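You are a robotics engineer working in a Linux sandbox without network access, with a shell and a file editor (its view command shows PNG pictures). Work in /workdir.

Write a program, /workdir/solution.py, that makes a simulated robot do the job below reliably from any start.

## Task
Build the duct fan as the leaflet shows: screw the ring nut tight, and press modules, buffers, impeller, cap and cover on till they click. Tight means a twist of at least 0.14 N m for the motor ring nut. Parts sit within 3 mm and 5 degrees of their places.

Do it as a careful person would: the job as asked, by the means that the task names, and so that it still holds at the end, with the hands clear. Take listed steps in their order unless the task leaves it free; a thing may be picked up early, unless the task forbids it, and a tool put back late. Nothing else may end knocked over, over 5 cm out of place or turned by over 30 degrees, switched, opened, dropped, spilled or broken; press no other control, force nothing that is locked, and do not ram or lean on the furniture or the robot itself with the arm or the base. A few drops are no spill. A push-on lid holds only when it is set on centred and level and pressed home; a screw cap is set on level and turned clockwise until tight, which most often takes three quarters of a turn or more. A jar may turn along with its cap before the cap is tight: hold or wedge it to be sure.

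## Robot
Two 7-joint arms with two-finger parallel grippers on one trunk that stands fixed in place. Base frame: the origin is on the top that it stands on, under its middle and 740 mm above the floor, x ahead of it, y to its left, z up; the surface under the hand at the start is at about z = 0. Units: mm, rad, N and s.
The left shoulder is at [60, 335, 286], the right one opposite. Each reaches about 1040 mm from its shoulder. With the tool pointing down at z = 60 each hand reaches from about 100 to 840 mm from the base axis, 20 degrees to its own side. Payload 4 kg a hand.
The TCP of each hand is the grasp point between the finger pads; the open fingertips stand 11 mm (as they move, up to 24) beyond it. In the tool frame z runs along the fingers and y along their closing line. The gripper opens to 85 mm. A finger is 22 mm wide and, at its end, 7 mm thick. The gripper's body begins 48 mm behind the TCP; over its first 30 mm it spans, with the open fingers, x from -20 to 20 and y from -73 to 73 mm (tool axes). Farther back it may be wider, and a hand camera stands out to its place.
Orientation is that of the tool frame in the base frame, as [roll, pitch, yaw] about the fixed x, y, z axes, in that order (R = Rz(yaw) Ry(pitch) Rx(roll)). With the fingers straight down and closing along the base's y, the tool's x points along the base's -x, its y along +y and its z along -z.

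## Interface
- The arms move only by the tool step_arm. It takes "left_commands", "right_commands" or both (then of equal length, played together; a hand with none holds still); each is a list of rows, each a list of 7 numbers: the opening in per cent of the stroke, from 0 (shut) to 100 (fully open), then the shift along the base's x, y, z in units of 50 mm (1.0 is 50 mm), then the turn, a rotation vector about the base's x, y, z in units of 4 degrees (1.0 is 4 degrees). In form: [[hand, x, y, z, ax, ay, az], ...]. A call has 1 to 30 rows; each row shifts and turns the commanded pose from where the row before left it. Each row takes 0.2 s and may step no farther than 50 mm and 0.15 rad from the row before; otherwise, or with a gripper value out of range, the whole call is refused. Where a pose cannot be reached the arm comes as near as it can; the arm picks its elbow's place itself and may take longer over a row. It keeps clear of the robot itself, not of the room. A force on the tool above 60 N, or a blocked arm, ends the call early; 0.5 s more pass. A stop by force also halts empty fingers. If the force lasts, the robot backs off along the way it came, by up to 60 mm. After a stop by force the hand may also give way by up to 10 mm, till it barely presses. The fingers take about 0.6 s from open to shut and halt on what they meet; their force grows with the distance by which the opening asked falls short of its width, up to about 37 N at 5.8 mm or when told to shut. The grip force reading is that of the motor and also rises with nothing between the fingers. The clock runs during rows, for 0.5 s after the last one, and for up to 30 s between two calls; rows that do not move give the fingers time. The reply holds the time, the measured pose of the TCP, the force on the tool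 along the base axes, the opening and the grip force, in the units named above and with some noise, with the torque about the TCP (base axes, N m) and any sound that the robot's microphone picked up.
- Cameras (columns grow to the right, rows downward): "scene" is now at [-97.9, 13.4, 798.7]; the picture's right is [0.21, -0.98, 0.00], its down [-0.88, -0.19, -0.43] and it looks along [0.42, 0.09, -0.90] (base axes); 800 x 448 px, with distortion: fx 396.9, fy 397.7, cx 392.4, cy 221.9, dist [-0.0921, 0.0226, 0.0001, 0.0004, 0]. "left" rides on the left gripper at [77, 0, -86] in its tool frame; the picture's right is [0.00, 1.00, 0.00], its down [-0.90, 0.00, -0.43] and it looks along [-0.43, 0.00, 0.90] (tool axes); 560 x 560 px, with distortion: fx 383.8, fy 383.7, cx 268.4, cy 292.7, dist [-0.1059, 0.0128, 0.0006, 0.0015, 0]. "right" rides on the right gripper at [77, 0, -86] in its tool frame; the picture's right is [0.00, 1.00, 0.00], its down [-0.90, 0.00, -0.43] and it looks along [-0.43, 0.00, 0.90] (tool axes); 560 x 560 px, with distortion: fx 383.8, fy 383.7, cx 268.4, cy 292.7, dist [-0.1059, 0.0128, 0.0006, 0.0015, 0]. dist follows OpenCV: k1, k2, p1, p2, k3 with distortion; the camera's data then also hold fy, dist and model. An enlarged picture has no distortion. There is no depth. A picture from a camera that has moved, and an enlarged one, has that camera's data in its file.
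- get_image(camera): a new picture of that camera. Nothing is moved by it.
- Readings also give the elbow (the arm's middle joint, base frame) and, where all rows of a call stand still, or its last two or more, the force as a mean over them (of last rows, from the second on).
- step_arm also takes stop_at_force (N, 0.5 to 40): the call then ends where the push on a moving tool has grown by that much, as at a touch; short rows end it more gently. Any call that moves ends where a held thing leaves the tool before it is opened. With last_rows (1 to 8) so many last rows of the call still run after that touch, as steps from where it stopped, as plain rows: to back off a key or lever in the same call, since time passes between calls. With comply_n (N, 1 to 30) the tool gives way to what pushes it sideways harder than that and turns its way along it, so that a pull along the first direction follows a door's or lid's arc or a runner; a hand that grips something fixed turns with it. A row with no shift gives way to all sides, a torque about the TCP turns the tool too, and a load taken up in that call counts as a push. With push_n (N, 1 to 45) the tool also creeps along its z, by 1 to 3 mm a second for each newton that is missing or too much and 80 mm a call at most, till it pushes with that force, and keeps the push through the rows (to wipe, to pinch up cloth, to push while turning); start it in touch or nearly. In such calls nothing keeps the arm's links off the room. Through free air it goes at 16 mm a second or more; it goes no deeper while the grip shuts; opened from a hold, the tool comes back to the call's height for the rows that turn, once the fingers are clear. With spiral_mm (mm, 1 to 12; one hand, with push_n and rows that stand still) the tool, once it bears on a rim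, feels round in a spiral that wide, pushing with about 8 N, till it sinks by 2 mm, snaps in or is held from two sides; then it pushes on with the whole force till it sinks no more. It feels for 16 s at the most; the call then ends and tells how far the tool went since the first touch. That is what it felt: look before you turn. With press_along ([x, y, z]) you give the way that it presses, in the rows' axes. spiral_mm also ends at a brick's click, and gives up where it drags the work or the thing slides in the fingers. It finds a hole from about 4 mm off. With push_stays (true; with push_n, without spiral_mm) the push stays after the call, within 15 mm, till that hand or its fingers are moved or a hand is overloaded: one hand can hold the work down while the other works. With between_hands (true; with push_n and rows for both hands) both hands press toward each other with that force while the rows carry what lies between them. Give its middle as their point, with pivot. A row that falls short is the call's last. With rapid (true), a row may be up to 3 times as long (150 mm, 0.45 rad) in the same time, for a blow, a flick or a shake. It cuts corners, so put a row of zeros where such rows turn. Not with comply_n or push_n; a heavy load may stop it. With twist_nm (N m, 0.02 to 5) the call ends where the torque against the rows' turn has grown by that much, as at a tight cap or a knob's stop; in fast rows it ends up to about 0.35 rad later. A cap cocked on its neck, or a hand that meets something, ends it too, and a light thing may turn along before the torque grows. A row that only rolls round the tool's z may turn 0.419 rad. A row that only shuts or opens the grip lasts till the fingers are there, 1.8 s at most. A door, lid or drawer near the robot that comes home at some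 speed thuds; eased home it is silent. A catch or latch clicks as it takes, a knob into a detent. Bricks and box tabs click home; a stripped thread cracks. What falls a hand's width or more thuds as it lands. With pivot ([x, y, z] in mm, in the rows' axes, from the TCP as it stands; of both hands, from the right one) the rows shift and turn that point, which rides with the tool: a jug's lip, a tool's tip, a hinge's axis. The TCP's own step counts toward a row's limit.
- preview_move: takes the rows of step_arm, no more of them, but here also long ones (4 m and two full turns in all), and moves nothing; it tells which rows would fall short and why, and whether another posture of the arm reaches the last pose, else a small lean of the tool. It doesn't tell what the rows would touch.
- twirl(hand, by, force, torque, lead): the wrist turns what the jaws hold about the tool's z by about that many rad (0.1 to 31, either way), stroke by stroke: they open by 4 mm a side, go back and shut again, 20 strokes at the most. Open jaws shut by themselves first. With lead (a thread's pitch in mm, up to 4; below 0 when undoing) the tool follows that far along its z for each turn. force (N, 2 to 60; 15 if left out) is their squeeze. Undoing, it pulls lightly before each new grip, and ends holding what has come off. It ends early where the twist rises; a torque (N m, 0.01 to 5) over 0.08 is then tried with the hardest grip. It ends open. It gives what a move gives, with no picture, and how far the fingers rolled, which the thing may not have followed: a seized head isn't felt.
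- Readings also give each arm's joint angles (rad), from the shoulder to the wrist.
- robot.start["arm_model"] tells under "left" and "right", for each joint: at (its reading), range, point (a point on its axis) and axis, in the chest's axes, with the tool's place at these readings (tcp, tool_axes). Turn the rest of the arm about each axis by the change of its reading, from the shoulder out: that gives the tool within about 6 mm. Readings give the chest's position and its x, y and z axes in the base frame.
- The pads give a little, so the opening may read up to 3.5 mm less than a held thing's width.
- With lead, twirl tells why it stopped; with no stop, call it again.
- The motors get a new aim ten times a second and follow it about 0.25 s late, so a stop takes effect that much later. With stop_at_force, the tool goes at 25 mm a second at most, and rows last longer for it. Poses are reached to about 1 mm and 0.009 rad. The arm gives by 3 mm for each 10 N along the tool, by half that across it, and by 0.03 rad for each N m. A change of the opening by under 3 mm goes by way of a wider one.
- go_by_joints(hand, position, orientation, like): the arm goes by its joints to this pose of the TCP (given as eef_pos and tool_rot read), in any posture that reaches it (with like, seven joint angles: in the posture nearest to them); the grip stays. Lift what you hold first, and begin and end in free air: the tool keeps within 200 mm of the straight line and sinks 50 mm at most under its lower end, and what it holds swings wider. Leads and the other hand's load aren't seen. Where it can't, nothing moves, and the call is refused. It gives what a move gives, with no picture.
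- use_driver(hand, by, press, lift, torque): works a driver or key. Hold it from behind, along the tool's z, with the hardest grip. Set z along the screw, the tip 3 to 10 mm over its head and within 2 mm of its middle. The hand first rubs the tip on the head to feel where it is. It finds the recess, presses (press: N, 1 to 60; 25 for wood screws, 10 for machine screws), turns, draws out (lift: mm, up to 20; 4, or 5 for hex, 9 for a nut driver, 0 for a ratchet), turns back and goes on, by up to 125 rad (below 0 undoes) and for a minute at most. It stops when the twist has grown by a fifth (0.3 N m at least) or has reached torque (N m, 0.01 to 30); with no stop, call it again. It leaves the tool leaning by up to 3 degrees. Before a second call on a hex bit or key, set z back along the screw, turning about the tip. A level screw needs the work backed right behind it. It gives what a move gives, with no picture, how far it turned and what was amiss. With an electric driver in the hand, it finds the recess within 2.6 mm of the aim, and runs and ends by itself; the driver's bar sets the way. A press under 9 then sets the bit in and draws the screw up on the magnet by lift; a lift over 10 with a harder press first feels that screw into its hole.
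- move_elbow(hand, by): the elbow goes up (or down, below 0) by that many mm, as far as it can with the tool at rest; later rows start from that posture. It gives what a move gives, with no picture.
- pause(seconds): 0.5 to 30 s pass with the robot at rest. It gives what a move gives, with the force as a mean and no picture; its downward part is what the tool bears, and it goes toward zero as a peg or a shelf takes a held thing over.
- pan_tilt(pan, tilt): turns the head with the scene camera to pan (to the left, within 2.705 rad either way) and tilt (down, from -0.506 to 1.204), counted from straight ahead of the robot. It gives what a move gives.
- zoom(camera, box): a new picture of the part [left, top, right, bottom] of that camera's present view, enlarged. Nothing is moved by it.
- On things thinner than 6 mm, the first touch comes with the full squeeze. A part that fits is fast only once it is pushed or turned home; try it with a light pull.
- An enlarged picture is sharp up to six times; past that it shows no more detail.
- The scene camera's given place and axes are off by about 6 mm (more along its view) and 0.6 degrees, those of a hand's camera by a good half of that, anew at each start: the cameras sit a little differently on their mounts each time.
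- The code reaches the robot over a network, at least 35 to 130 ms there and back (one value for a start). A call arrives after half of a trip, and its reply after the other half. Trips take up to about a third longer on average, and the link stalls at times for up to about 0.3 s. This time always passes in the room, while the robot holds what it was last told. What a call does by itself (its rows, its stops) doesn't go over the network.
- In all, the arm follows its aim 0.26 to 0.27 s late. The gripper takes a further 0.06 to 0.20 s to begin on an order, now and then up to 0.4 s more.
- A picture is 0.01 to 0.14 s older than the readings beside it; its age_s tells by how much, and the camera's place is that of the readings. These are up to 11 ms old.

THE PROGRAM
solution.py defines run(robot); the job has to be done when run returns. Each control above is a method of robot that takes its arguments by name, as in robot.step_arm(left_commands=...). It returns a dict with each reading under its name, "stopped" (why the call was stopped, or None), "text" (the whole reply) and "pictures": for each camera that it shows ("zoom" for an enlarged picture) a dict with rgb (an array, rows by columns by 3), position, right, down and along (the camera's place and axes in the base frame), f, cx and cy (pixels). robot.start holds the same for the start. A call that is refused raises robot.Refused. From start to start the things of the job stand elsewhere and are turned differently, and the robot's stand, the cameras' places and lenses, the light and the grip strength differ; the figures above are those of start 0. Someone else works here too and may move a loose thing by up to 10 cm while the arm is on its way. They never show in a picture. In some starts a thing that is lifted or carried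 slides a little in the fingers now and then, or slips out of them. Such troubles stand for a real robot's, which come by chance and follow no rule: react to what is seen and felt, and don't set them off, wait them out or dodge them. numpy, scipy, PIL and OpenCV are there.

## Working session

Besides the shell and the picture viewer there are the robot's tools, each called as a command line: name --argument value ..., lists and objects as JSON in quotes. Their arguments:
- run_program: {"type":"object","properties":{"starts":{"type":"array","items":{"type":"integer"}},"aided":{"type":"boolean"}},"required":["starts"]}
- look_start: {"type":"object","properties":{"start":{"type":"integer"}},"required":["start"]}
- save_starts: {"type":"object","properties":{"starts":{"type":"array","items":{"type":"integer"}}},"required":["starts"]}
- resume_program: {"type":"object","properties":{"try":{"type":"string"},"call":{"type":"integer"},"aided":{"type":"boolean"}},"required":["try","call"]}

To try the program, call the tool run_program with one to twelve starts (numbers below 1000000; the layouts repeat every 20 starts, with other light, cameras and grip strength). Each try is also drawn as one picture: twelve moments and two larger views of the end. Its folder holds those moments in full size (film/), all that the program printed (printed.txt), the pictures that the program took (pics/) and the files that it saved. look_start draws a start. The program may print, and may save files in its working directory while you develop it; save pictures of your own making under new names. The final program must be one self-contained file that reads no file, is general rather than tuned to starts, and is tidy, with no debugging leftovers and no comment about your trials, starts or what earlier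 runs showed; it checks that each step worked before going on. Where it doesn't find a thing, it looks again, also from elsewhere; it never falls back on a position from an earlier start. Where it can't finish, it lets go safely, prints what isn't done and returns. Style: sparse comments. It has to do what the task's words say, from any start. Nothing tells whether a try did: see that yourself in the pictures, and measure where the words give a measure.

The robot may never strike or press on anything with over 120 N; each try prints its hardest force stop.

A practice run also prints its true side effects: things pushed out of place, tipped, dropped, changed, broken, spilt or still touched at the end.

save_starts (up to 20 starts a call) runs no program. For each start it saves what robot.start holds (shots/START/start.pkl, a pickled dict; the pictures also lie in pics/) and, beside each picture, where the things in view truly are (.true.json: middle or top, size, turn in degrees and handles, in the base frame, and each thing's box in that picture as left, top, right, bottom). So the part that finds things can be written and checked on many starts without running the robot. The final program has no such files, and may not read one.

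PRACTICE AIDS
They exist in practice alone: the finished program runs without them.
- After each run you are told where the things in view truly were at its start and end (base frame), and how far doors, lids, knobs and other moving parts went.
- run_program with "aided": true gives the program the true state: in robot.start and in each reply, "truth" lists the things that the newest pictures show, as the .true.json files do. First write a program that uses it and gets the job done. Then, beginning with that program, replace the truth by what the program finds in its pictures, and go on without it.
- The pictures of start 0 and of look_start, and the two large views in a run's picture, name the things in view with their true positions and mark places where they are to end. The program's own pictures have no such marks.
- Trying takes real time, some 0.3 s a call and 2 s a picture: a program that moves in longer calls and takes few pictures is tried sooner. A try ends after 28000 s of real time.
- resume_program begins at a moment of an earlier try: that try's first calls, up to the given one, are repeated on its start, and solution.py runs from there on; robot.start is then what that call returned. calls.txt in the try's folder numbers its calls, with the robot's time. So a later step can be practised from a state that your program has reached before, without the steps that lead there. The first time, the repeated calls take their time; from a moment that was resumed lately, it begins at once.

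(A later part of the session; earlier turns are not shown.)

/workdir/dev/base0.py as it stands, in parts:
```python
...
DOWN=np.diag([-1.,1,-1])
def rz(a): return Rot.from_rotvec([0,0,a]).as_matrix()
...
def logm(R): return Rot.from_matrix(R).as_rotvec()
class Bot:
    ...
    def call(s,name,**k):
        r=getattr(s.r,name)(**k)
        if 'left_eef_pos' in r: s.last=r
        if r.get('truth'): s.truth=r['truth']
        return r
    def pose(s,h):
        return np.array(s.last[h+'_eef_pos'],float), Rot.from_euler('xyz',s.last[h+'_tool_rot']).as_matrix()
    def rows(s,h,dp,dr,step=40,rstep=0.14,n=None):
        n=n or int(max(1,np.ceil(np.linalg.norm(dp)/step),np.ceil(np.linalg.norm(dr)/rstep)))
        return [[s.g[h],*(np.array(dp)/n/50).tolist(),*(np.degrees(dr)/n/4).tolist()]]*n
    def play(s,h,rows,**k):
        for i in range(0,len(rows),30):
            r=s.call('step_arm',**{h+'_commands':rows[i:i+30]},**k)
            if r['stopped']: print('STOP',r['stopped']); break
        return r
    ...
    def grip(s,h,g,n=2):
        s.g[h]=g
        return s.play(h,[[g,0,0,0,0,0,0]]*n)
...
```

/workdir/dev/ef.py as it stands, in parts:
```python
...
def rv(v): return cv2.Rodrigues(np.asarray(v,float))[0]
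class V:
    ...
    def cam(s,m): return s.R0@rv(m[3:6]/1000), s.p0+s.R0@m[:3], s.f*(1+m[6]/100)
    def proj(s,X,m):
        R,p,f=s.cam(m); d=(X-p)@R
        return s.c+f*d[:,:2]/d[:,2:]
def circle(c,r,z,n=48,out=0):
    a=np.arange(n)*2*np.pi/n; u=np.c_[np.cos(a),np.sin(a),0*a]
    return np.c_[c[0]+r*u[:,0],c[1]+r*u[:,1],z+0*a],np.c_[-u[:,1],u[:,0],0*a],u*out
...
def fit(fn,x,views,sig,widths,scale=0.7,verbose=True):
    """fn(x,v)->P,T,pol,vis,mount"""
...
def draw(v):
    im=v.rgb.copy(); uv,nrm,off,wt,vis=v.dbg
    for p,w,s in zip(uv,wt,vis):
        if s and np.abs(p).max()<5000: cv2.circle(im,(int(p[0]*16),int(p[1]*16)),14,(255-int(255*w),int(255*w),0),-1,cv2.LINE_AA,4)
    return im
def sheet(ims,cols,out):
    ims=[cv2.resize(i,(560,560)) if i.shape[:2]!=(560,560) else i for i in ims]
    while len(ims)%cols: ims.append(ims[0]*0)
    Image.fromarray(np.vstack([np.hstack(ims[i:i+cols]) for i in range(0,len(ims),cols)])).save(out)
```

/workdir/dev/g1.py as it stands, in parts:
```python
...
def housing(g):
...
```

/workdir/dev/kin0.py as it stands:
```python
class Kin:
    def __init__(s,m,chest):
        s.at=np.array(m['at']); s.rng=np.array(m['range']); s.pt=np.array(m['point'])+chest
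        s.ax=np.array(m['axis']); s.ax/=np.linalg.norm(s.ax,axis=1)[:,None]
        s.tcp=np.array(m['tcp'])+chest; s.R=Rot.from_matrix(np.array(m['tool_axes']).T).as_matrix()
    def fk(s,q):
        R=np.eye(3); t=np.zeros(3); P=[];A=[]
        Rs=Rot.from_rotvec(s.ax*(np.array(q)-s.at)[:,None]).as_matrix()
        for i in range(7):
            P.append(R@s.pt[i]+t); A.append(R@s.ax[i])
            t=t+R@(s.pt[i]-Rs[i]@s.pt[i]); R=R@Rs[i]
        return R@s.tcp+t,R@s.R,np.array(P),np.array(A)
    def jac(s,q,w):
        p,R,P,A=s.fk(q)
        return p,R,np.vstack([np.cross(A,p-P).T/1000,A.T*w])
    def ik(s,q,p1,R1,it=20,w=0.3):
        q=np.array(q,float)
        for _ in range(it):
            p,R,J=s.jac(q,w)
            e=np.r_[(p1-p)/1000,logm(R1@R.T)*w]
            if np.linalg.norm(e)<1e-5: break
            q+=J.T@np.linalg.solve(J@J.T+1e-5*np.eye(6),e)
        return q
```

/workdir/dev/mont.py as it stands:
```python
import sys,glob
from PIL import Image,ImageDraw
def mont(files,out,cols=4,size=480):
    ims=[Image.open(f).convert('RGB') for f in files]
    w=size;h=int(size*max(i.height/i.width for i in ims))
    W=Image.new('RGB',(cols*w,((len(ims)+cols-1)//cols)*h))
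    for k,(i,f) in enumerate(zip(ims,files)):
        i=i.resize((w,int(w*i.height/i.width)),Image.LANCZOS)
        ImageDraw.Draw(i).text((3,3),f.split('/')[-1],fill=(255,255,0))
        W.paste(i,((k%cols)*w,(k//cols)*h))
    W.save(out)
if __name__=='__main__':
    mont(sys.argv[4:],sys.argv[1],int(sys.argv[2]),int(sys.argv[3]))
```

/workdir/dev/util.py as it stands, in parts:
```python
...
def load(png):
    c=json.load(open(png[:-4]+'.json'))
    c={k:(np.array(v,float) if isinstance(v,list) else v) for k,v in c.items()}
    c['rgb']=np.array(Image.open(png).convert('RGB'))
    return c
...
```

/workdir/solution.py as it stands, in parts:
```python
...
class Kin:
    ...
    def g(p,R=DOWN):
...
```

```bash
cd /workdir; cat > dev/g4.py <<'EOF'
import sys; sys.path.insert(0,'/workdir/dev')
from ef import *
S=pickle.load(open('runs/007_start16/shots.pkl','rb')); M=pickle.load(open('dev/mount16.pkl','rb'))
# rings: (r,z,kind) kind: t = all round, f = front only
parts={'fan motor':((506,-47),[(22,0,'f'),(22,13,'f'),(22,29,'f'),(21.5,42,'t'),(6,46,'t'),(2.5,79,'t')],[(22,2,40),(3,50,76)]),
'motor ring nut':((490,-340),[(27.3,0,'f'),(27,13,'t'),(8,13,'t')],[(27.3,1,12)]),
'rubber buffer':((374,-365),[(9,0,'f'),(9,16,'t'),(4.2,16,'t')],[(9,1,15)]),
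'fan impeller':((465,-198),[(19,24,'t'),(3.3,24,'t')],[(19,15,23)]),
'shaft cap':((303,186),[(12,0,'f'),(9,16,'t')],[(12,1,12)]),
'air guide ring':((505,278),[(50.5,0,'f'),(50.5,38,'t'),(47.7,38,'t')],[(50.5,2,36)]),
'fan grille cover':((326,434),[(19,72,'t'),(56,58,'t')],[])}
ims=[]
for n,(c,rings,sides) in parts.items():
    vs=[V(p,h) for t,h,p,_ in S if t==n]
    def fn(x,v):
        m=M[v.hand]; eye=v.cam(m)[1]; P=[];T=[];vis=[]
        for i,(r,z,k) in enumerate(rings):
            p,t,u=circle(x[:2],x[2+2*i],9+x[3+2*i],48,1); P.append(p);T.append(t); vis.append(((eye-p)*u).sum(1)>0 if k=='f' else np.ones(48,bool))
        for i,(r,a,b) in enumerate(sides):
            r=x[2+2*len(rings)+i]; d=eye[:2]-x[:2]; a0=np.arctan2(d[1],d[0]); da=np.arccos(min(1,r/np.linalg.norm(d)))
            for an in(a0+da,a0-da):
                z=np.linspace(a,b,12); P.append(np.c_[x[0]+r*np.cos(an)+0*z,x[1]+r*np.sin(an)+0*z,9+z]);T.append(np.tile([0,0,1.],(12,1))); vis.append(np.ones(12,bool))
        return np.vstack(P),np.vstack(T),None,np.concatenate(vis),m
    x=np.r_[c,np.array([r[:2] for r in rings]).ravel(),[s[0] for s in sides]]
    sig=np.r_[3,3,np.zeros(len(x)-2)]
    x=fit(fn,x,vs,sig,[14,12,10,8,8],scale=2,verbose=False)
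    sig[2:]=2
    x=fit(fn,x,vs,sig,[12,10,8,8,6,6,5,4,4,3,3,3],scale=1.5); print(n,x)
    ims+=[draw(v) for v in vs]
sheet(ims[:12],4,'pics/m1.png'); sheet(ims[12:],3,'pics/m2.png')
EOF
time OMP_NUM_THREADS=1 python3 dev/g4.py
```

```text
rms 0.49127807352574066 support 0.4141584332731287
fan motor [505.96 -46.47  21.81   0.77  21.97  12.7   21.97  28.43  21.95  41.67   5.81  47.05   2.19  79.47  21.83   3.02]
rms 0.4307096464669945 support 0.5417860624243369
motor ring nut [ 489.88 -339.37   27.1     0.83   27.13   12.7     7.83   13.73   27.29]
rms 0.4804768275054328 support 0.5457484913844319
rubber buffer [ 374.01 -364.44    8.73    0.41    8.92   16.1     3.73   16.14    8.95]
rms 0.4657603970110705 support 0.6703006919073846
fan impeller [ 464.81 -197.39   19.92   24.47    3.23   24.46   19.86]
rms 0.33755483978852785 support 0.46644640686741956
shaft cap [303.06 186.06  11.99  -0.2    9.01  13.78  12.  ]
rms 0.48154923388586224 support 0.4758500516366765
air guide ring [504.85 278.17  50.49   0.89  50.39  37.72  46.96  37.68  50.48]
rms 0.6786968968377178 support 0.43602030652929435
fan grille cover [326.42 433.72  22.38  69.87  55.89  59.2 ]
real	0m6.548s
user	0m6.379s
sys	0m0.135s
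```

View /workdir/pics/m1.png

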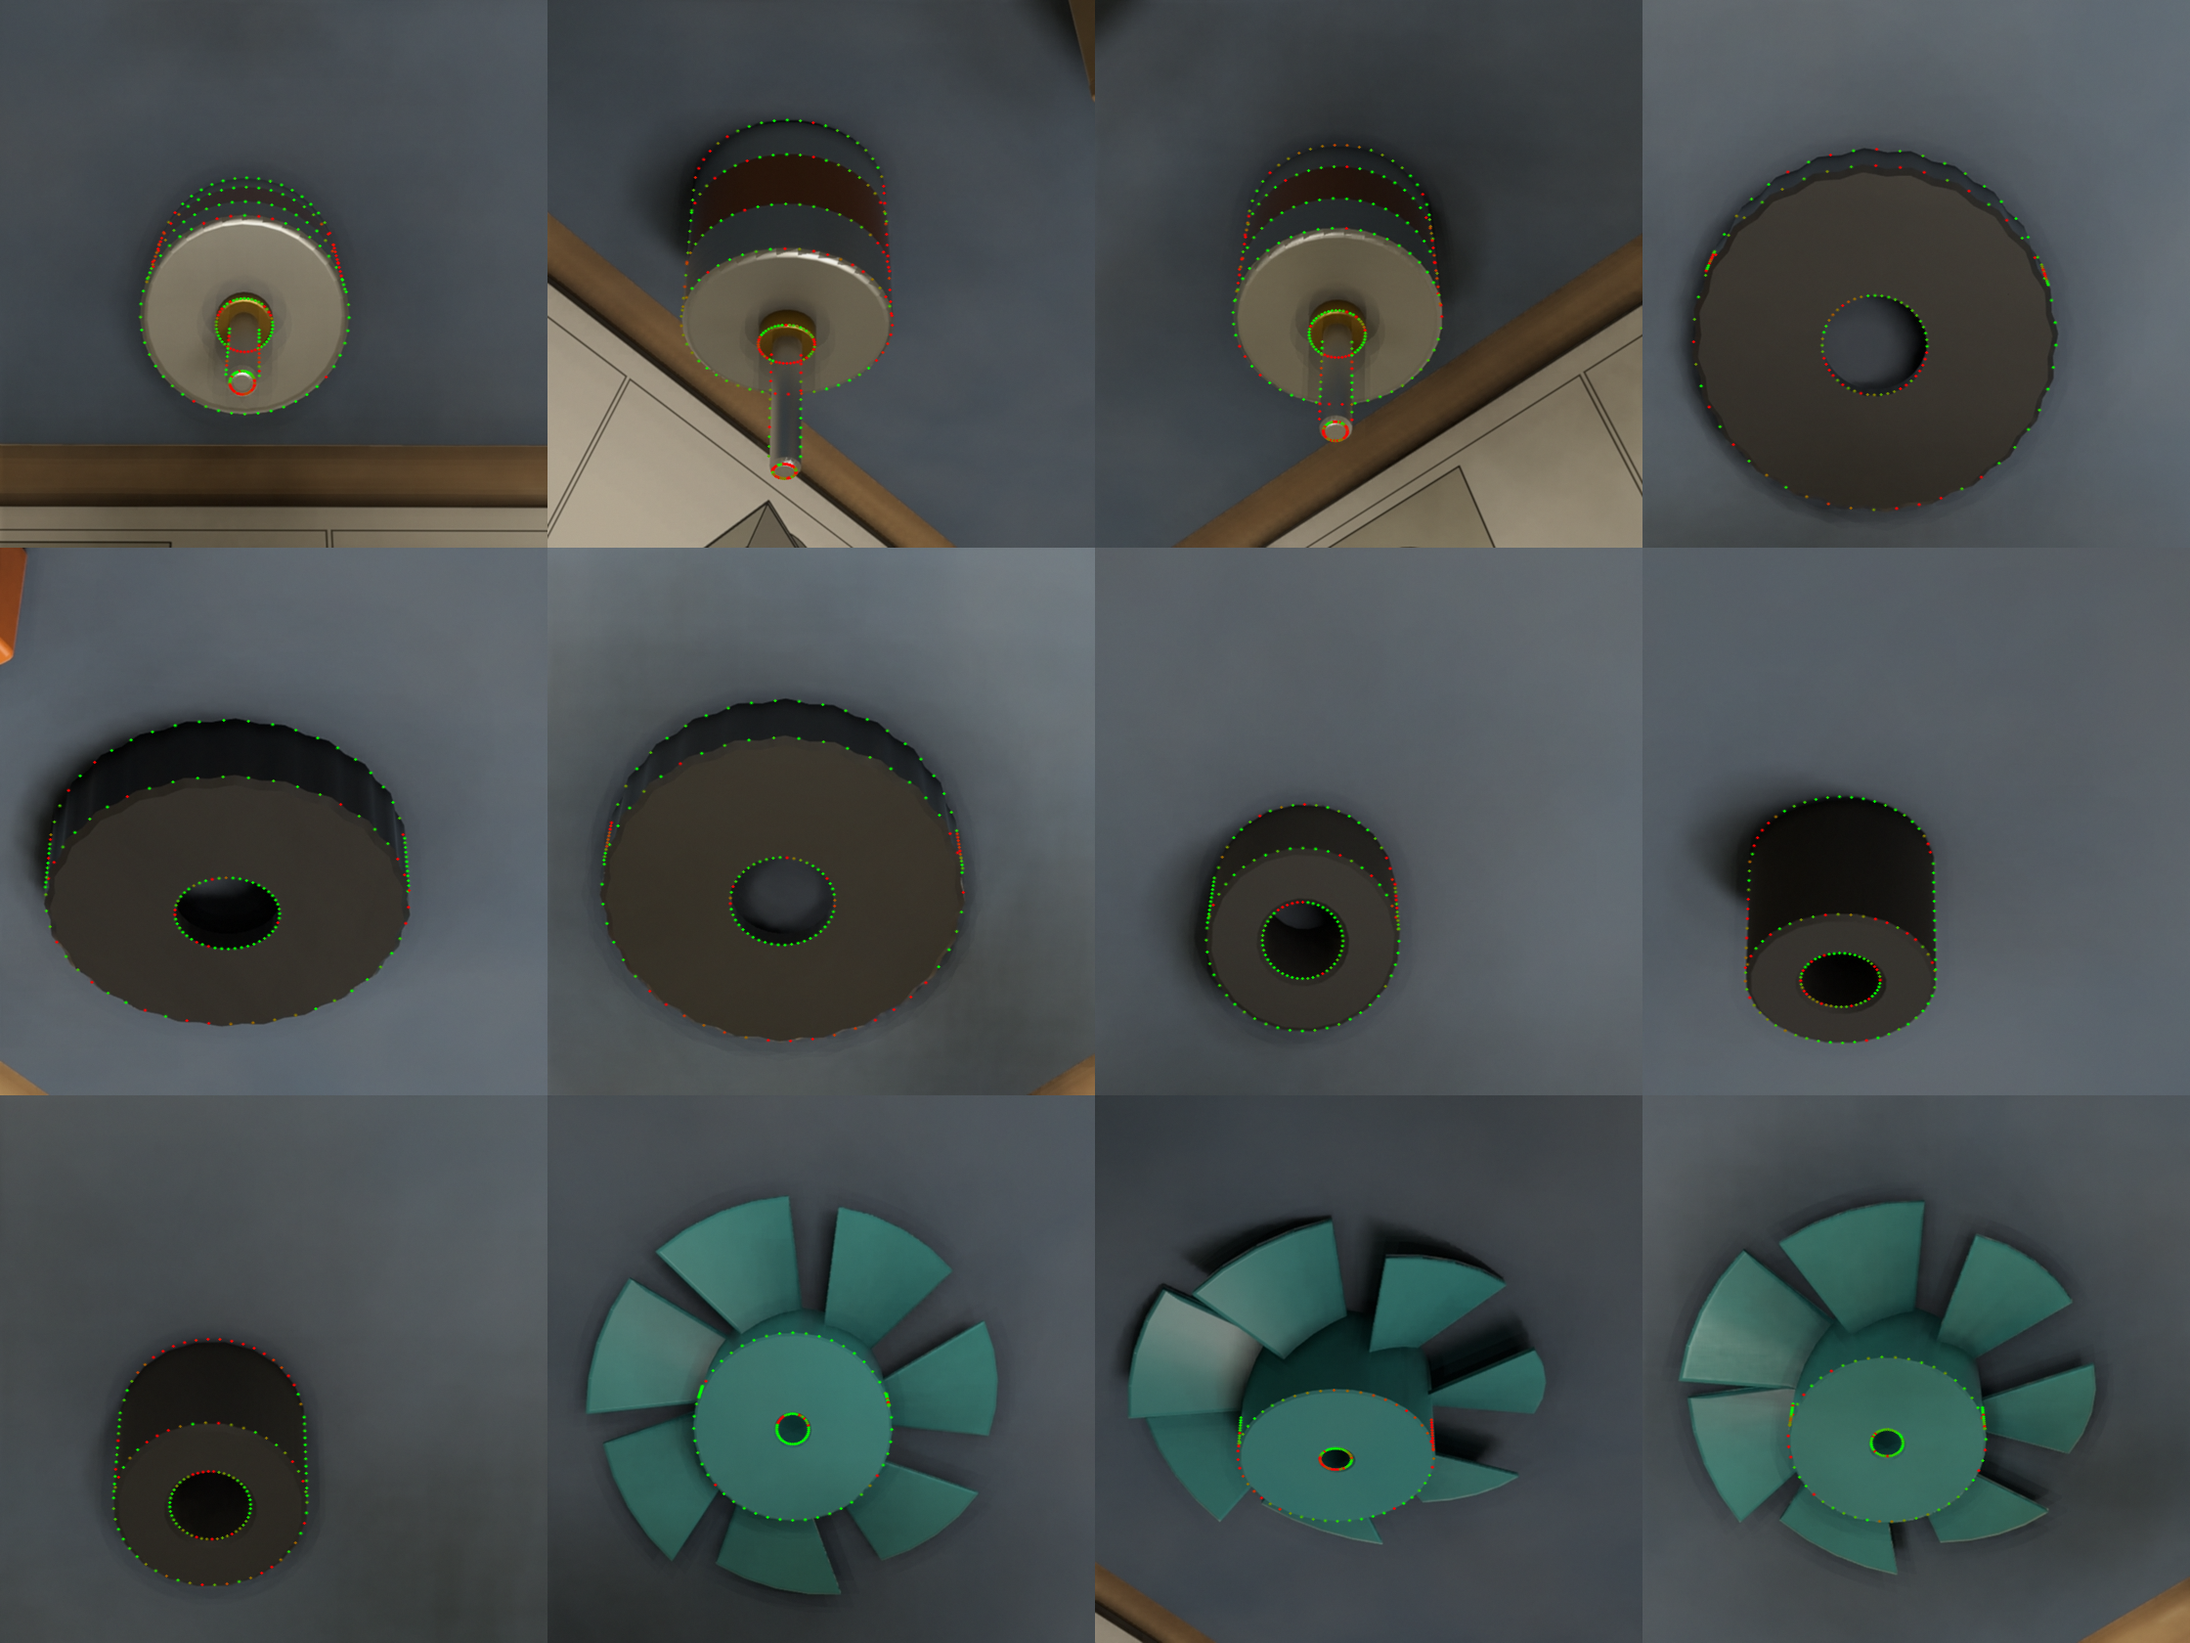

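View /workdir/pics/m2.png

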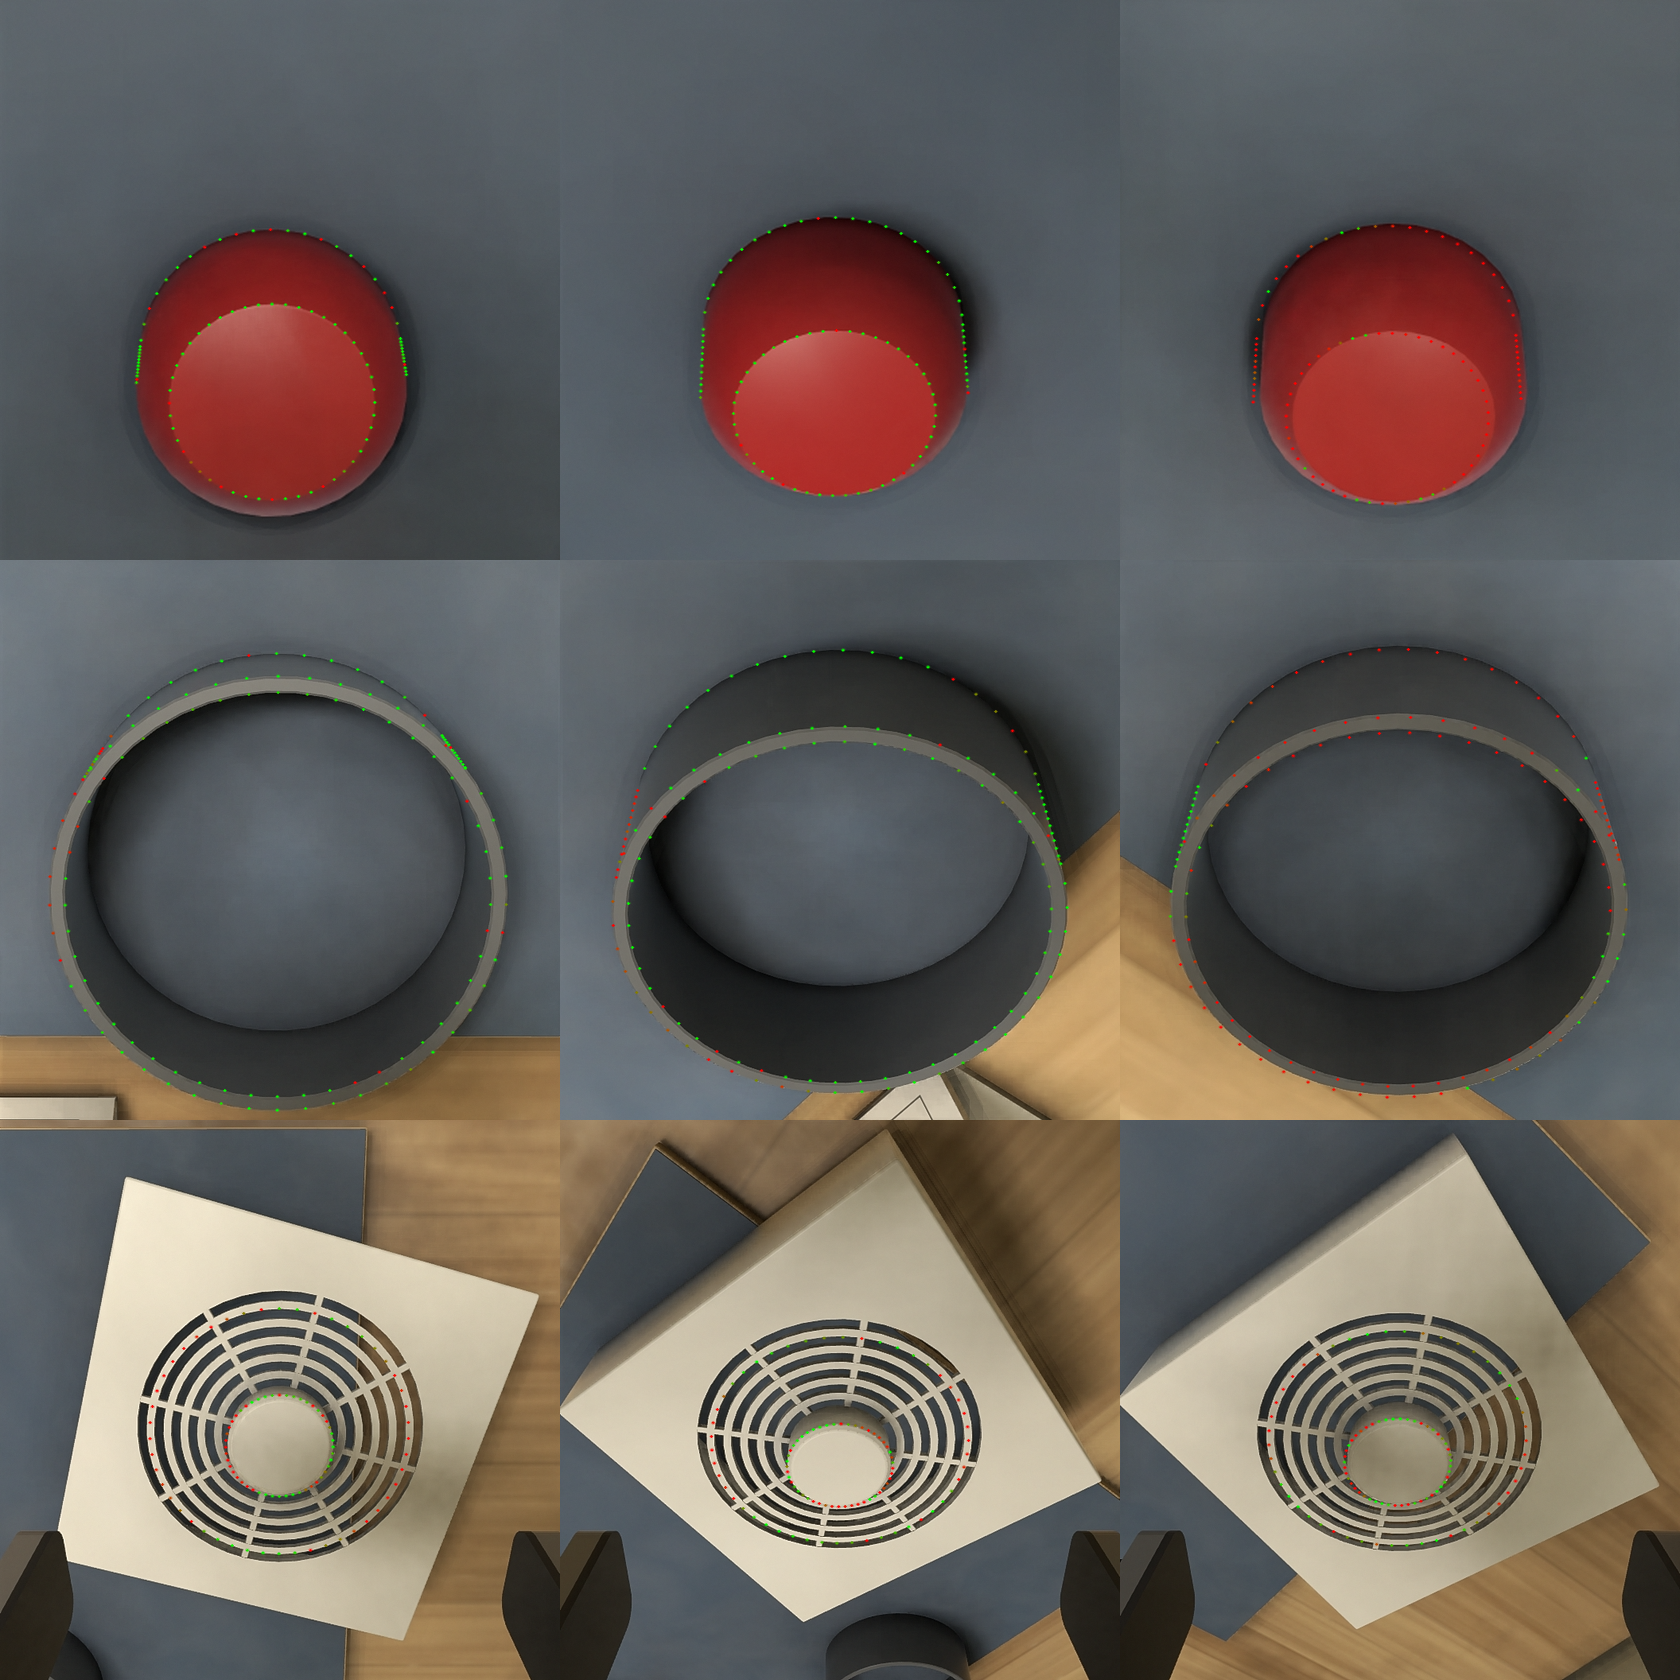

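```bash
cd /workdir; cat > dev/g5.py <<'EOF'
import sys; sys.path.insert(0,'/workdir/dev')
from g1 import *
import g1,functools
from scipy.optimize import least_squares
x0=pickle.load(open('dev/cal16b.pkl','rb'))
@functools.lru_cache(200)
def hs(t): return housing(dict(zip(names,t)))
def fn(x,v):
    P,T,pol=hs(tuple(x[14:]))
    vis=np.ones(len(P),bool); vis[:80]=0; vis[400:480]=0
    return P,T,-pol,vis,x[:7] if v.hand=='right' else x[7:14]
for h in('right','left'):
    vs=[v for v in views if v.hand==h]; tg=[]; o=0 if h=='right' else 7
    for v in vs:
        sig=np.zeros(len(x0)); sig[o:o+3]=3; sig[o+3:o+6]=10
        y=fit(fn,x0,[v],sig,[5,5,4,4,3,3,3,3,2,2,2],scale=1.0); P,_,_,_,m=fn(y,v); tg.append(v.proj(P[::10],m))
    def res(y):
        z=x0.copy(); z[o:o+7]=y[:7]; z[14:17]=y[7:10]
        P,_,_,_,m=fn(z,vs[0]); P=P[::10]; c=P.mean(0); P=(P-c)@rv([y[11]/1e3,y[12]/1e3,0]).T+c+[0,0,y[10]]
        return np.concatenate([(v.proj(P,m)-t).ravel() for v,t in zip(vs,tg)]+[y[:7]/10,y[10:]])
    r=least_squares(res,np.r_[x0[o:o+7],x0[14:17],0,0,0]); print(h,r.x)
    print(r.fun[:-10].reshape(len(vs),-1,2).mean(1))
EOF
time OMP_NUM_THREADS=1 python3 dev/g5.py
```

```text
rms 0.2593468762130211 support 0.5453783599551508
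rms 0.25794007131150176 support 0.5637471040325128
rms 0.28394600136064774 support 0.5010048695724467
rms 0.276383714616243 support 0.5315808025894294
rms 0.2838157344013373 support 0.507327229952445
rms 0.22792942868977645 support 0.5974647546169863
rms 0.2631647384745398 support 0.516327533385188
rms 0.22758697667533775 support 0.5975553691453207
rms 0.27866368976909756 support 0.5162605790180597
rms 0.2727842072537158 support 0.5095805215947011
rms 0.2787679793159517 support 0.5134212679208457
right [  2.64  -3.52  -9.28  -0.87  -1.31  -3.68   0.2  324.83  25.57   1.16   0.04   0.01  -0.15]
[[ 0.36 -0.11]
 [ 0.09  0.21]
 [ 0.17 -0.13]
 [-0.07 -0.31]
 [-0.13 -0.  ]
 [ 0.1   0.13]
 [-0.06  0.39]
 [ 0.07  0.15]
 [-0.04 -0.3 ]
 [-0.44  0.24]
 [-0.   -0.27]]
rms 0.24604091685010793 support 0.5944919922346221
rms 0.24894197803103413 support 0.5978313105227185
rms 0.2879048818535134 support 0.5400415597845039
rms 0.26387892053280193 support 0.5635706537228179
rms 0.2823338225420931 support 0.5584247811362452
left [ -2.44  -2.09   0.53   1.41  -5.12   2.8    0.02 324.63  24.8   -1.3   -1.67   0.16  -0.23]
[[ 0.51 -0.07]
 [ 0.08  0.01]
 [-0.38  0.06]
 [ 0.22  0.02]
 [-0.4  -0.04]]
real	0m1.975s
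user	0m1.678s
sys	0m0.219s
```

```bash
cd /workdir; cat > dev/base1.py <<'EOF'
def tip(w): return 11+(np.sqrt(57.1**2-(37.6-(85-w)/2)**2)-43)*13/13.9
class B2(Bot):
    def __init__(s,robot):
        super().__init__(robot)
        for h in s.g:
            if robot.start[h+'_grip_force']>5: s.g[h]=0
            else: s.g[h]=float(np.clip(robot.start[h+'_opening']/0.85,0,100))
    def show(s,tag,h):
        r=s.last; p,R=s.pose(h)
        std=('time_s','left_','right_','chest','head','left joints','right joints')
        extra=[l for l in r['text'].split('\n') if not l.startswith(std)]
        print(tag,r['time_s'],p,np.array(r[h+'_tool_rot']),'F',r.get(h+'_mean force',r[h+'_force']),'T',r[h+'_ft_torque'],'open',r[h+'_opening'],r[h+'_grip_force'],extra)
    def smooth(s,h,p,R=None,**k):
        p0,R0=s.pose(h); R=R0 if R is None else R
        dp=np.array(p)-p0; dr=logm(R@R0.T)
        n=int(max(2,np.ceil(np.linalg.norm(dp)/22),np.ceil(np.linalg.norm(dr)/0.075)))
        t=np.linspace(0,1,n+1); t=np.diff(t**3*(10-15*t+6*t*t))
        return s.play(h,[[s.g[h],*(dp*a/50).tolist(),*(np.degrees(dr)*a/4).tolist()] for a in t],**k)
    def fine(s,h,p,R=None,tol=0.3):
        for i in range(5):
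            s.smooth(h,p,R)
            if np.linalg.norm((s.pose(h)[0]-p)[:2])<tol: break
    def tell(s,name):
        s.call('get_image',camera='scene')
        for t in s.truth:
            if name in t['name']: print('   truth',t['name'],t['centre'],t['yaw'],t['tilt'],t['foot_top_z'])
    def pick(s,h,xy,ztip,w,yaw=0,gap=14):
        R=rz(yaw)@DOWN; z=ztip+tip(w)
        s.g[h]=min(100,(w+gap)/0.85)
        s.smooth(h,[*xy,max(170,s.pose(h)[0][2]-60)],R); s.fine(h,np.array([*xy,z+30]),R); s.smooth(h,[*xy,z],R); s.show('at',h)
        s.grip(h,0,1); s.show('gripped',h)
        s.smooth(h,[*xy,190],R); s.show('lifted',h)
        s.call('zoom',camera=h,box=[130,230,410,510])
    def down(s,h,d,f,step=1.0):
        r=s.play(h,s.rows(h,[0,0,-d],[0,0,0],step=step),stop_at_force=f); s.show('down',h); return r
EOF
cat > dev/e5.py <<'EOF'
def run(robot):
    b=B2(robot); h='right'
    b.smooth('left',[400,330,330])
    H=np.array([324.83,25.56])
    b.pick(h,[505.96,-46.47],9+51,6,yaw=0.6)
    b.smooth(h,[*H,190]); b.fine(h,np.array([*H,64+75+3]),rz(0.6)@DOWN); b.show('hover',h)
    b.call('zoom',camera=h,box=[130,180,410,460])
    b.down(h,55,6,2); b.tell('motor')
    b.call('zoom',camera=h,box=[130,180,410,460])
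    b.grip(h,25,1); b.show('open',h); b.smooth(h,[*H,190]); b.tell('motor')
    b.pick(h,[489.88,-339.37],9+4,55,yaw=0.6)
    b.smooth(h,[*H,190]); b.fine(h,np.array([*H,64+4+tip(55)+3]),rz(0.6)@DOWN); b.show('hover',h)
    b.call('zoom',camera=h,box=[80,160,460,540])
    b.down(h,15,5,1); b.tell('nut')
    b.call('zoom',camera=h,box=[80,160,460,540])
EOF
cat dev/base0.py dev/kin0.py dev/base1.py dev/e5.py > solution.py
cat > dev/last.sh <<'EOF'
#!/bin/bash
ls -d /workdir/runs/* | tail -${1:-1} | head -1
EOF
chmod +x dev/last.sh
```

```text
(no output)
```

run_program --starts '[16]' --aided true

```text
start 16: the program ran to its end; ended at 54 s after 39 calls; force stops 0; side effects: vent ring is still touched; picture: runs/008_start16/film.png
truly, at the start (base frame, mm): fan motor middle [506.0, -47.0, 49.0], turned -134.0 degrees; air guide ring middle [505.0, 278.0, 28.0], turned -87.0 degrees; motor ring nut middle [490.0, -340.0, 16.0], turned 49.0 degrees; timer module middle [328.0, -169.0, 21.0], turned 125.0 degrees; humidity module middle [566.0, -360.0, 17.0], turned -124.0 degrees; terminal block middle [482.0, -421.0, 21.0], turned 84.0 degrees; rubber buffer middle [241.0, -249.0, 17.0], turned 136.0 degrees; rubber buffer middle [250.0, -411.0, 17.0], turned 17.0 degrees; rubber buffer middle [374.0, -365.0, 17.0], turned 6.0 degrees; rubber buffer middle [427.0, -405.0, 17.0], turned 35.0 degrees; fan impeller middle [465.0, -198.0, 21.0], turned -115.0 degrees; shaft cap middle [303.0, 186.0, 17.0], turned 19.0 degrees; fan grille cover middle [326.0, 434.0, 45.0], turned 165.0 degrees; fan housing middle [325.0, 25.0, 44.0], turned -90.0 degrees; duct fan work board middle [375.0, 25.0, 34.0], turned -90.0 degrees; duct fan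 leaflet middle [670.0, 25.0, 133.0], turned -90.0 degrees
truly, at the end (base frame, mm): fan motor middle [324.0, 25.0, 73.0], turned -134.0 degrees; air guide ring middle [505.0, 278.0, 28.0], turned -87.0 degrees; motor ring nut middle [324.0, 25.0, 77.0], turned 46.0 degrees; timer module middle [328.0, -169.0, 21.0], turned 125.0 degrees; humidity module middle [566.0, -360.0, 17.0], turned -124.0 degrees; terminal block middle [482.0, -421.0, 21.0], turned 84.0 degrees; rubber buffer middle [241.0, -249.0, 17.0], turned 137.0 degrees; rubber buffer middle [250.0, -411.0, 17.0], turned 17.0 degrees; rubber buffer middle [374.0, -365.0, 17.0], turned 6.0 degrees; rubber buffer middle [427.0, -405.0, 17.0], turned 35.0 degrees; fan impeller middle [465.0, -198.0, 21.0], turned -115.0 degrees; shaft cap middle [303.0, 186.0, 17.0], turned 19.0 degrees; fan grille cover middle [326.0, 434.0, 45.0], turned 165.0 degrees; fan housing middle [324.0, 25.0, 44.0], turned -90.0 degrees; duct fan work board middle [375.0, 25.0, 34.0], turned -90.0 degrees; duct fan leaflet middle [670.0, 25.0, 133.0], turned -90.0 degrees
at 13.7 [506.  -46.3  84.4] [-3.14  0.   -2.54] F [0.3, 0.1, -0.5] T [0.01, 0.01, -0.02] open 20.4 0.0 []
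gripped 14.8 [506.3 -46.4  84.9] [-3.14  0.   -2.54] F [0.33, -0.24, -0.04] T [-0.01, -0.03, 0.03] open 5.9 19.0 []
lifted 16.4 [506.5 -46.  190.3] [-3.14  0.   -2.55] F [0.6, 0.2, -3.0] T [-0.03, 0.0, 0.03] open 5.9 19.6 []
hover 22.0 [324.8  25.6 142.4] [ 3.14 -0.01 -2.54] F [0.1, 0.5, -2.6] T [0.0, 0.02, -0.01] open 5.9 19.4 []
STOP stopped in row 20 (right hand): the force on the tool changed by as much as was asked; the commanded pose now lies on the row's line, as far along as the tool got
down 26.7 [325.2  25.8 108.8] [ 3.14 -0.01 -2.54] F [1.0, 0.2, -2.4] T [0.0, -0.05, -0.04] open 5.9 19.4 ["stopped in row 20 (right hand): the force on the tool changed by as much as was asked; the commanded pose now lies on the row's line, as far along as the tool got"]
   truth fan motor [325.0, 26.0, 73.0] -133.0 0 [33.0, 112.0]
   truth motor ring nut [490.0, -340.0, 16.0] 49.0 0 [9.0, 22.0]
open 28.0 [325.2  25.9 108.9] [ 3.14 -0.01 -2.54] F [-0.08, 0.14, -0.6] T [-0.03, -0.03, 0.0] open 21.0 0.1 []
   truth fan motor [325.0, 26.0, 73.0] -133.0 0 [33.0, 112.0]
   truth motor ring nut [490.0, -340.0, 16.0] 49.0 0 [9.0, 22.0]
at 41.0 [ 490.6 -339.5   32.7] [-3.14  0.   -2.54] F [0.1, -0.3, 0.3] T [-0.01, 0.01, -0.02] open 68.8 0.1 []
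gripped 42.7 [ 490.6 -339.6   33. ] [-3.14  0.   -2.54] F [0.04, -0.03, 0.23] T [0.05, -0.02, 0.05] open 54.7 19.6 []
lifted 44.9 [ 488.  -339.4  189.7] [-3.14  0.   -2.54] F [0.8, 0.0, -0.6] T [-0.03, -0.01, 0.01] open 54.7 19.9 []
hover 51.9 [324.9  25.6  92.6] [-3.14 -0.   -2.54] F [-2.7, -4.1, 12.7] T [-0.07, 0.07, 0.01] open 53.9 19.4 []
STOP stopped in row 5 (right hand): the force on the tool changed by as much as was asked; the commanded pose now lies on the row's line, as far along as the tool got
down 53.5 [325.2  25.8  91. ] [-3.14  0.   -2.54] F [-0.3, -0.5, 1.6] T [-0.03, 0.0, 0.0] open 53.9 19.9 ["stopped in row 5 (right hand): the force on the tool changed by as much as was asked; the commanded pose now lies on the row's line, as far along as the tool got"]
   truth motor ring nut [324.0, 25.0, 77.0] 46.0 0 [70.0, 83.0]
```

```bash
cd /workdir; R=$(dev/last.sh); cat $R/printed.txt | cut -c1-260; tail -1 $R/calls.txt; python3 dev/mont.py pics/m1.png 3 480 $R/pics/*zoom.png
```

```text
at 13.7 [506.  -46.3  84.4] [-3.14  0.   -2.54] F [0.3, 0.1, -0.5] T [0.01, 0.01, -0.02] open 20.4 0.0 []
gripped 14.8 [506.3 -46.4  84.9] [-3.14  0.   -2.54] F [0.33, -0.24, -0.04] T [-0.01, -0.03, 0.03] open 5.9 19.0 []
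lifted 16.4 [506.5 -46.  190.3] [-3.14  0.   -2.55] F [0.6, 0.2, -3.0] T [-0.03, 0.0, 0.03] open 5.9 19.6 []
hover 22.0 [324.8  25.6 142.4] [ 3.14 -0.01 -2.54] F [0.1, 0.5, -2.6] T [0.0, 0.02, -0.01] open 5.9 19.4 []
STOP stopped in row 20 (right hand): the force on the tool changed by as much as was asked; the commanded pose now lies on the row's line, as far along as the tool got
down 26.7 [325.2  25.8 108.8] [ 3.14 -0.01 -2.54] F [1.0, 0.2, -2.4] T [0.0, -0.05, -0.04] open 5.9 19.4 ["stopped in row 20 (right hand): the force on the tool changed by as much as was asked; the commanded pose now lies on the row's line, as far along as the
   truth fan motor [325.0, 26.0, 73.0] -133.0 0 [33.0, 112.0]
   truth motor ring nut [490.0, -340.0, 16.0] 49.0 0 [9.0, 22.0]
open 28.0 [325.2  25.9 108.9] [ 3.14 -0.01 -2.54] F [-0.08, 0.14, -0.6] T [-0.03, -0.03, 0.0] open 21.0 0.1 []
   truth fan motor [325.0, 26.0, 73.0] -133.0 0 [33.0, 112.0]
   truth motor ring nut [490.0, -340.0, 16.0] 49.0 0 [9.0, 22.0]
at 41.0 [ 490.6 -339.5   32.7] [-3.14  0.   -2.54] F [0.1, -0.3, 0.3] T [-0.01, 0.01, -0.02] open 68.8 0.1 []
gripped 42.7 [ 490.6 -339.6   33. ] [-3.14  0.   -2.54] F [0.04, -0.03, 0.23] T [0.05, -0.02, 0.05] open 54.7 19.6 []
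lifted 44.9 [ 488.  -339.4  189.7] [-3.14  0.   -2.54] F [0.8, 0.0, -0.6] T [-0.03, -0.01, 0.01] open 54.7 19.9 []
hover 51.9 [324.9  25.6  92.6] [-3.14 -0.   -2.54] F [-2.7, -4.1, 12.7] T [-0.07, 0.07, 0.01] open 53.9 19.4 []
STOP stopped in row 5 (right hand): the force on the tool changed by as much as was asked; the commanded pose now lies on the row's line, as far along as the tool got
down 53.5 [325.2  25.8  91. ] [-3.14  0.   -2.54] F [-0.3, -0.5, 1.6] T [-0.03, 0.0, 0.0] open 53.9 19.9 ["stopped in row 5 (right hand): the force on the tool changed by as much as was asked; the commanded pose now lies on the row's line, as far along as the 
   truth motor ring nut [324.0, 25.0, 77.0] 46.0 0 [70.0, 83.0]
39 53.6 s zoom
```

View /workdir/pics/m1.png

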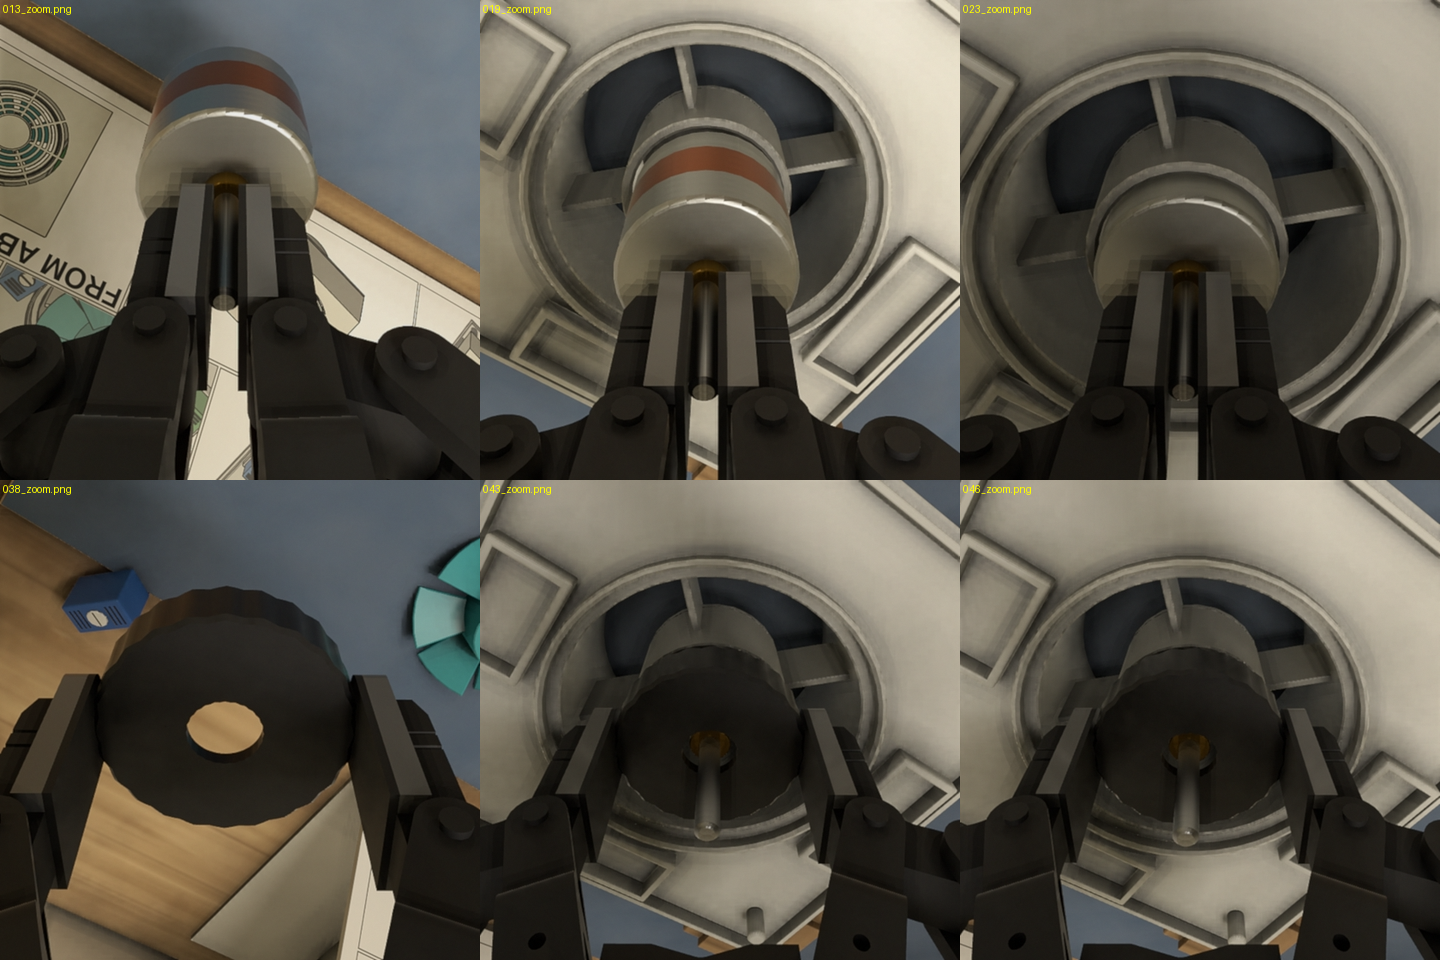

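```bash
cd /workdir; cat > dev/e6.py <<'EOF'
def run(robot):
    b=B2(robot); h='right'
    b.show('start',h)
    for i in range(8):
        r=b.play(h,[[0,0,0,0,0,0,-np.degrees(0.1)/4]]*5,push_n=6,twist_nm=0.25); b.show('turn',h); print(r['right_joint angles']); b.tell('nut')
        if r['stopped'] or abs(r['right_joint angles'][6])>2.6 and 0: break
    b.call('zoom',camera=h,box=[80,160,460,540])
EOF
cat > dev/e6b.py <<'EOF'
def run(robot):
    b=B2(robot); h='right'
    b.show('start',h); print(b.last['right_joint angles'])
    for i in range(6):
        r=b.call('twirl',hand=h,by=3.0,force=20,torque=0.25,lead=3); b.show('twirl',h); print(r['right_joint angles']); b.tell('nut')
    b.call('zoom',camera=h,box=[80,160,460,540])
EOF
cat dev/base0.py dev/kin0.py dev/base1.py dev/e6b.py > solution.py
```

```text
(no output)
```

resume_program --try "008_start16" --call 39 --aided true

```text
start 16: the program ran to its end; ended at 169 s after 13 calls; force stops 0; side effects: none; picture: runs/009_start16/film.png
truly, at the start (base frame, mm): fan motor middle [506.0, -47.0, 49.0], turned -134.0 degrees; air guide ring middle [505.0, 278.0, 28.0], turned -87.0 degrees; motor ring nut middle [490.0, -340.0, 16.0], turned 49.0 degrees; timer module middle [328.0, -169.0, 21.0], turned 125.0 degrees; humidity module middle [566.0, -360.0, 17.0], turned -124.0 degrees; terminal block middle [482.0, -421.0, 21.0], turned 84.0 degrees; rubber buffer middle [241.0, -249.0, 17.0], turned 136.0 degrees; rubber buffer middle [250.0, -411.0, 17.0], turned 17.0 degrees; rubber buffer middle [374.0, -365.0, 17.0], turned 6.0 degrees; rubber buffer middle [427.0, -405.0, 17.0], turned 35.0 degrees; fan impeller middle [465.0, -198.0, 21.0], turned -115.0 degrees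; shaft cap middle [303.0, 186.0, 17.0], turned 19.0 degrees; fan grille cover middle [326.0, 434.0, 45.0], turned 165.0 degrees; fan housing middle [325.0, 25.0, 44.0], turned -90.0 degrees; duct fan work board middle [375.0, 25.0, 34.0], turned -90.0 degrees; duct fan leaflet middle [670.0, 25.0, 133.0], turned -90.0 degrees
truly, at the end (base frame, mm): fan motor middle [324.0, 24.0, 73.0], turned -134.0 degrees; air guide ring middle [505.0, 278.0, 28.0], turned -87.0 degrees; motor ring nut middle [324.0, 25.0, 72.0], turned 94.0 degrees; timer module middle [328.0, -169.0, 21.0], turned 125.0 degrees; humidity module middle [566.0, -360.0, 17.0], turned -124.0 degrees; rubber buffer middle [241.0, -249.0, 17.0], turned 136.0 degrees; fan impeller middle [465.0, -198.0, 21.0], turned -115.0 degrees; shaft cap middle [303.0, 186.0, 17.0], turned 19.0 degrees; fan grille cover middle [326.0, 434.0, 45.0], turned 165.0 degrees; fan housing middle [324.0, 25.0, 44.0], turned -90.0 degrees; duct fan work board middle [375.0, 25.0, 34.0], turned -90.0 degrees; duct fan leaflet middle [670.0, 25.0, 133.0], turned -90.0 degrees
start 53.6 [325.1  25.9  90.9] [-3.14  0.   -2.54] F [0.9, 0.1, 0.4] T [-0.05, 0.0, -0.01] open 54.2 19.3 ['1.37 times; it has an f, cx and cy of its own']
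[0.302, 0.885, -1.059, 1.796, 0.904, 1.038, 2.018]
twirl 62.3 [323.3  24.5  90.1] [-3.14  0.    0.74] F [-0.18, -0.17, -0.13] T [-0.02, -0.02, -0.02] open 68.5 0.0 ['fingers rolled: 3.002', 'strokes: 2']
[0.784, 0.604, -0.209, 1.826, 0.175, 0.73, -0.346]
   truth motor ring nut [324.0, 25.0, 76.0] -126.0 0 [69.0, 82.0]
twirl 71.3 [324.7  24.6  89.2] [ 3.13 -0.   -2.26] F [0.11, 0.09, 0.31] T [0.0, -0.02, -0.01] open 68.5 0.1 ['fingers rolled: 3.002', 'strokes: 2']
[1.339, 0.654, 0.625, 1.841, -0.518, 0.819, -2.709]
   truth motor ring nut [324.0, 24.0, 75.0] 62.0 0 [69.0, 82.0]
twirl 95.5 [324.6  24.9  88.1] [ 3.13  0.   -2.13] F [0.07, -0.06, 0.08] T [0.04, 0.0, -0.01] open 68.5 0.1 ['fingers rolled: 3.002', 'strokes: 3']
[1.356, 0.661, 0.653, 1.847, -0.55, 0.82, -2.543]
   truth motor ring nut [325.0, 25.0, 74.0] -111.0 0 [68.0, 81.0]
twirl 119.8 [324.6  24.7  87.6] [ 3.13  0.   -1.98] F [-0.06, 0.16, 0.01] T [0.0, -0.01, -0.01] open 68.5 0.0 ['fingers rolled: 3.002', 'strokes: 3']
[1.36, 0.663, 0.658, 1.848, -0.555, 0.82, -2.395]
   truth motor ring nut [324.0, 24.0, 74.0] 78.0 0 [67.0, 80.0]
twirl 144.5 [324.5  24.   87.6] [ 3.14  0.01 -1.84] F [0.08, -0.02, -0.07] T [0.01, 0.01, -0.02] open 68.5 0.0 ['fingers rolled: 3.002', 'strokes: 3']
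[1.368, 0.661, 0.667, 1.861, -0.564, 0.808, -2.25]
   truth motor ring nut [324.0, 24.0, 73.0] -94.0 0 [67.0, 80.0]
twirl 169.1 [324.2  24.1  87.5] [-3.13  0.01 -1.72] F [0.06, 0.07, -0.1] T [-0.01, -0.03, 0.03] open 68.5 0.0 ['fingers rolled: 3.002', 'strokes: 3']
[1.339, 0.642, 0.609, 1.866, -0.513, 0.775, -2.173]
   truth motor ring nut [324.0, 25.0, 72.0] 94.0 0 [66.0, 79.0]
```

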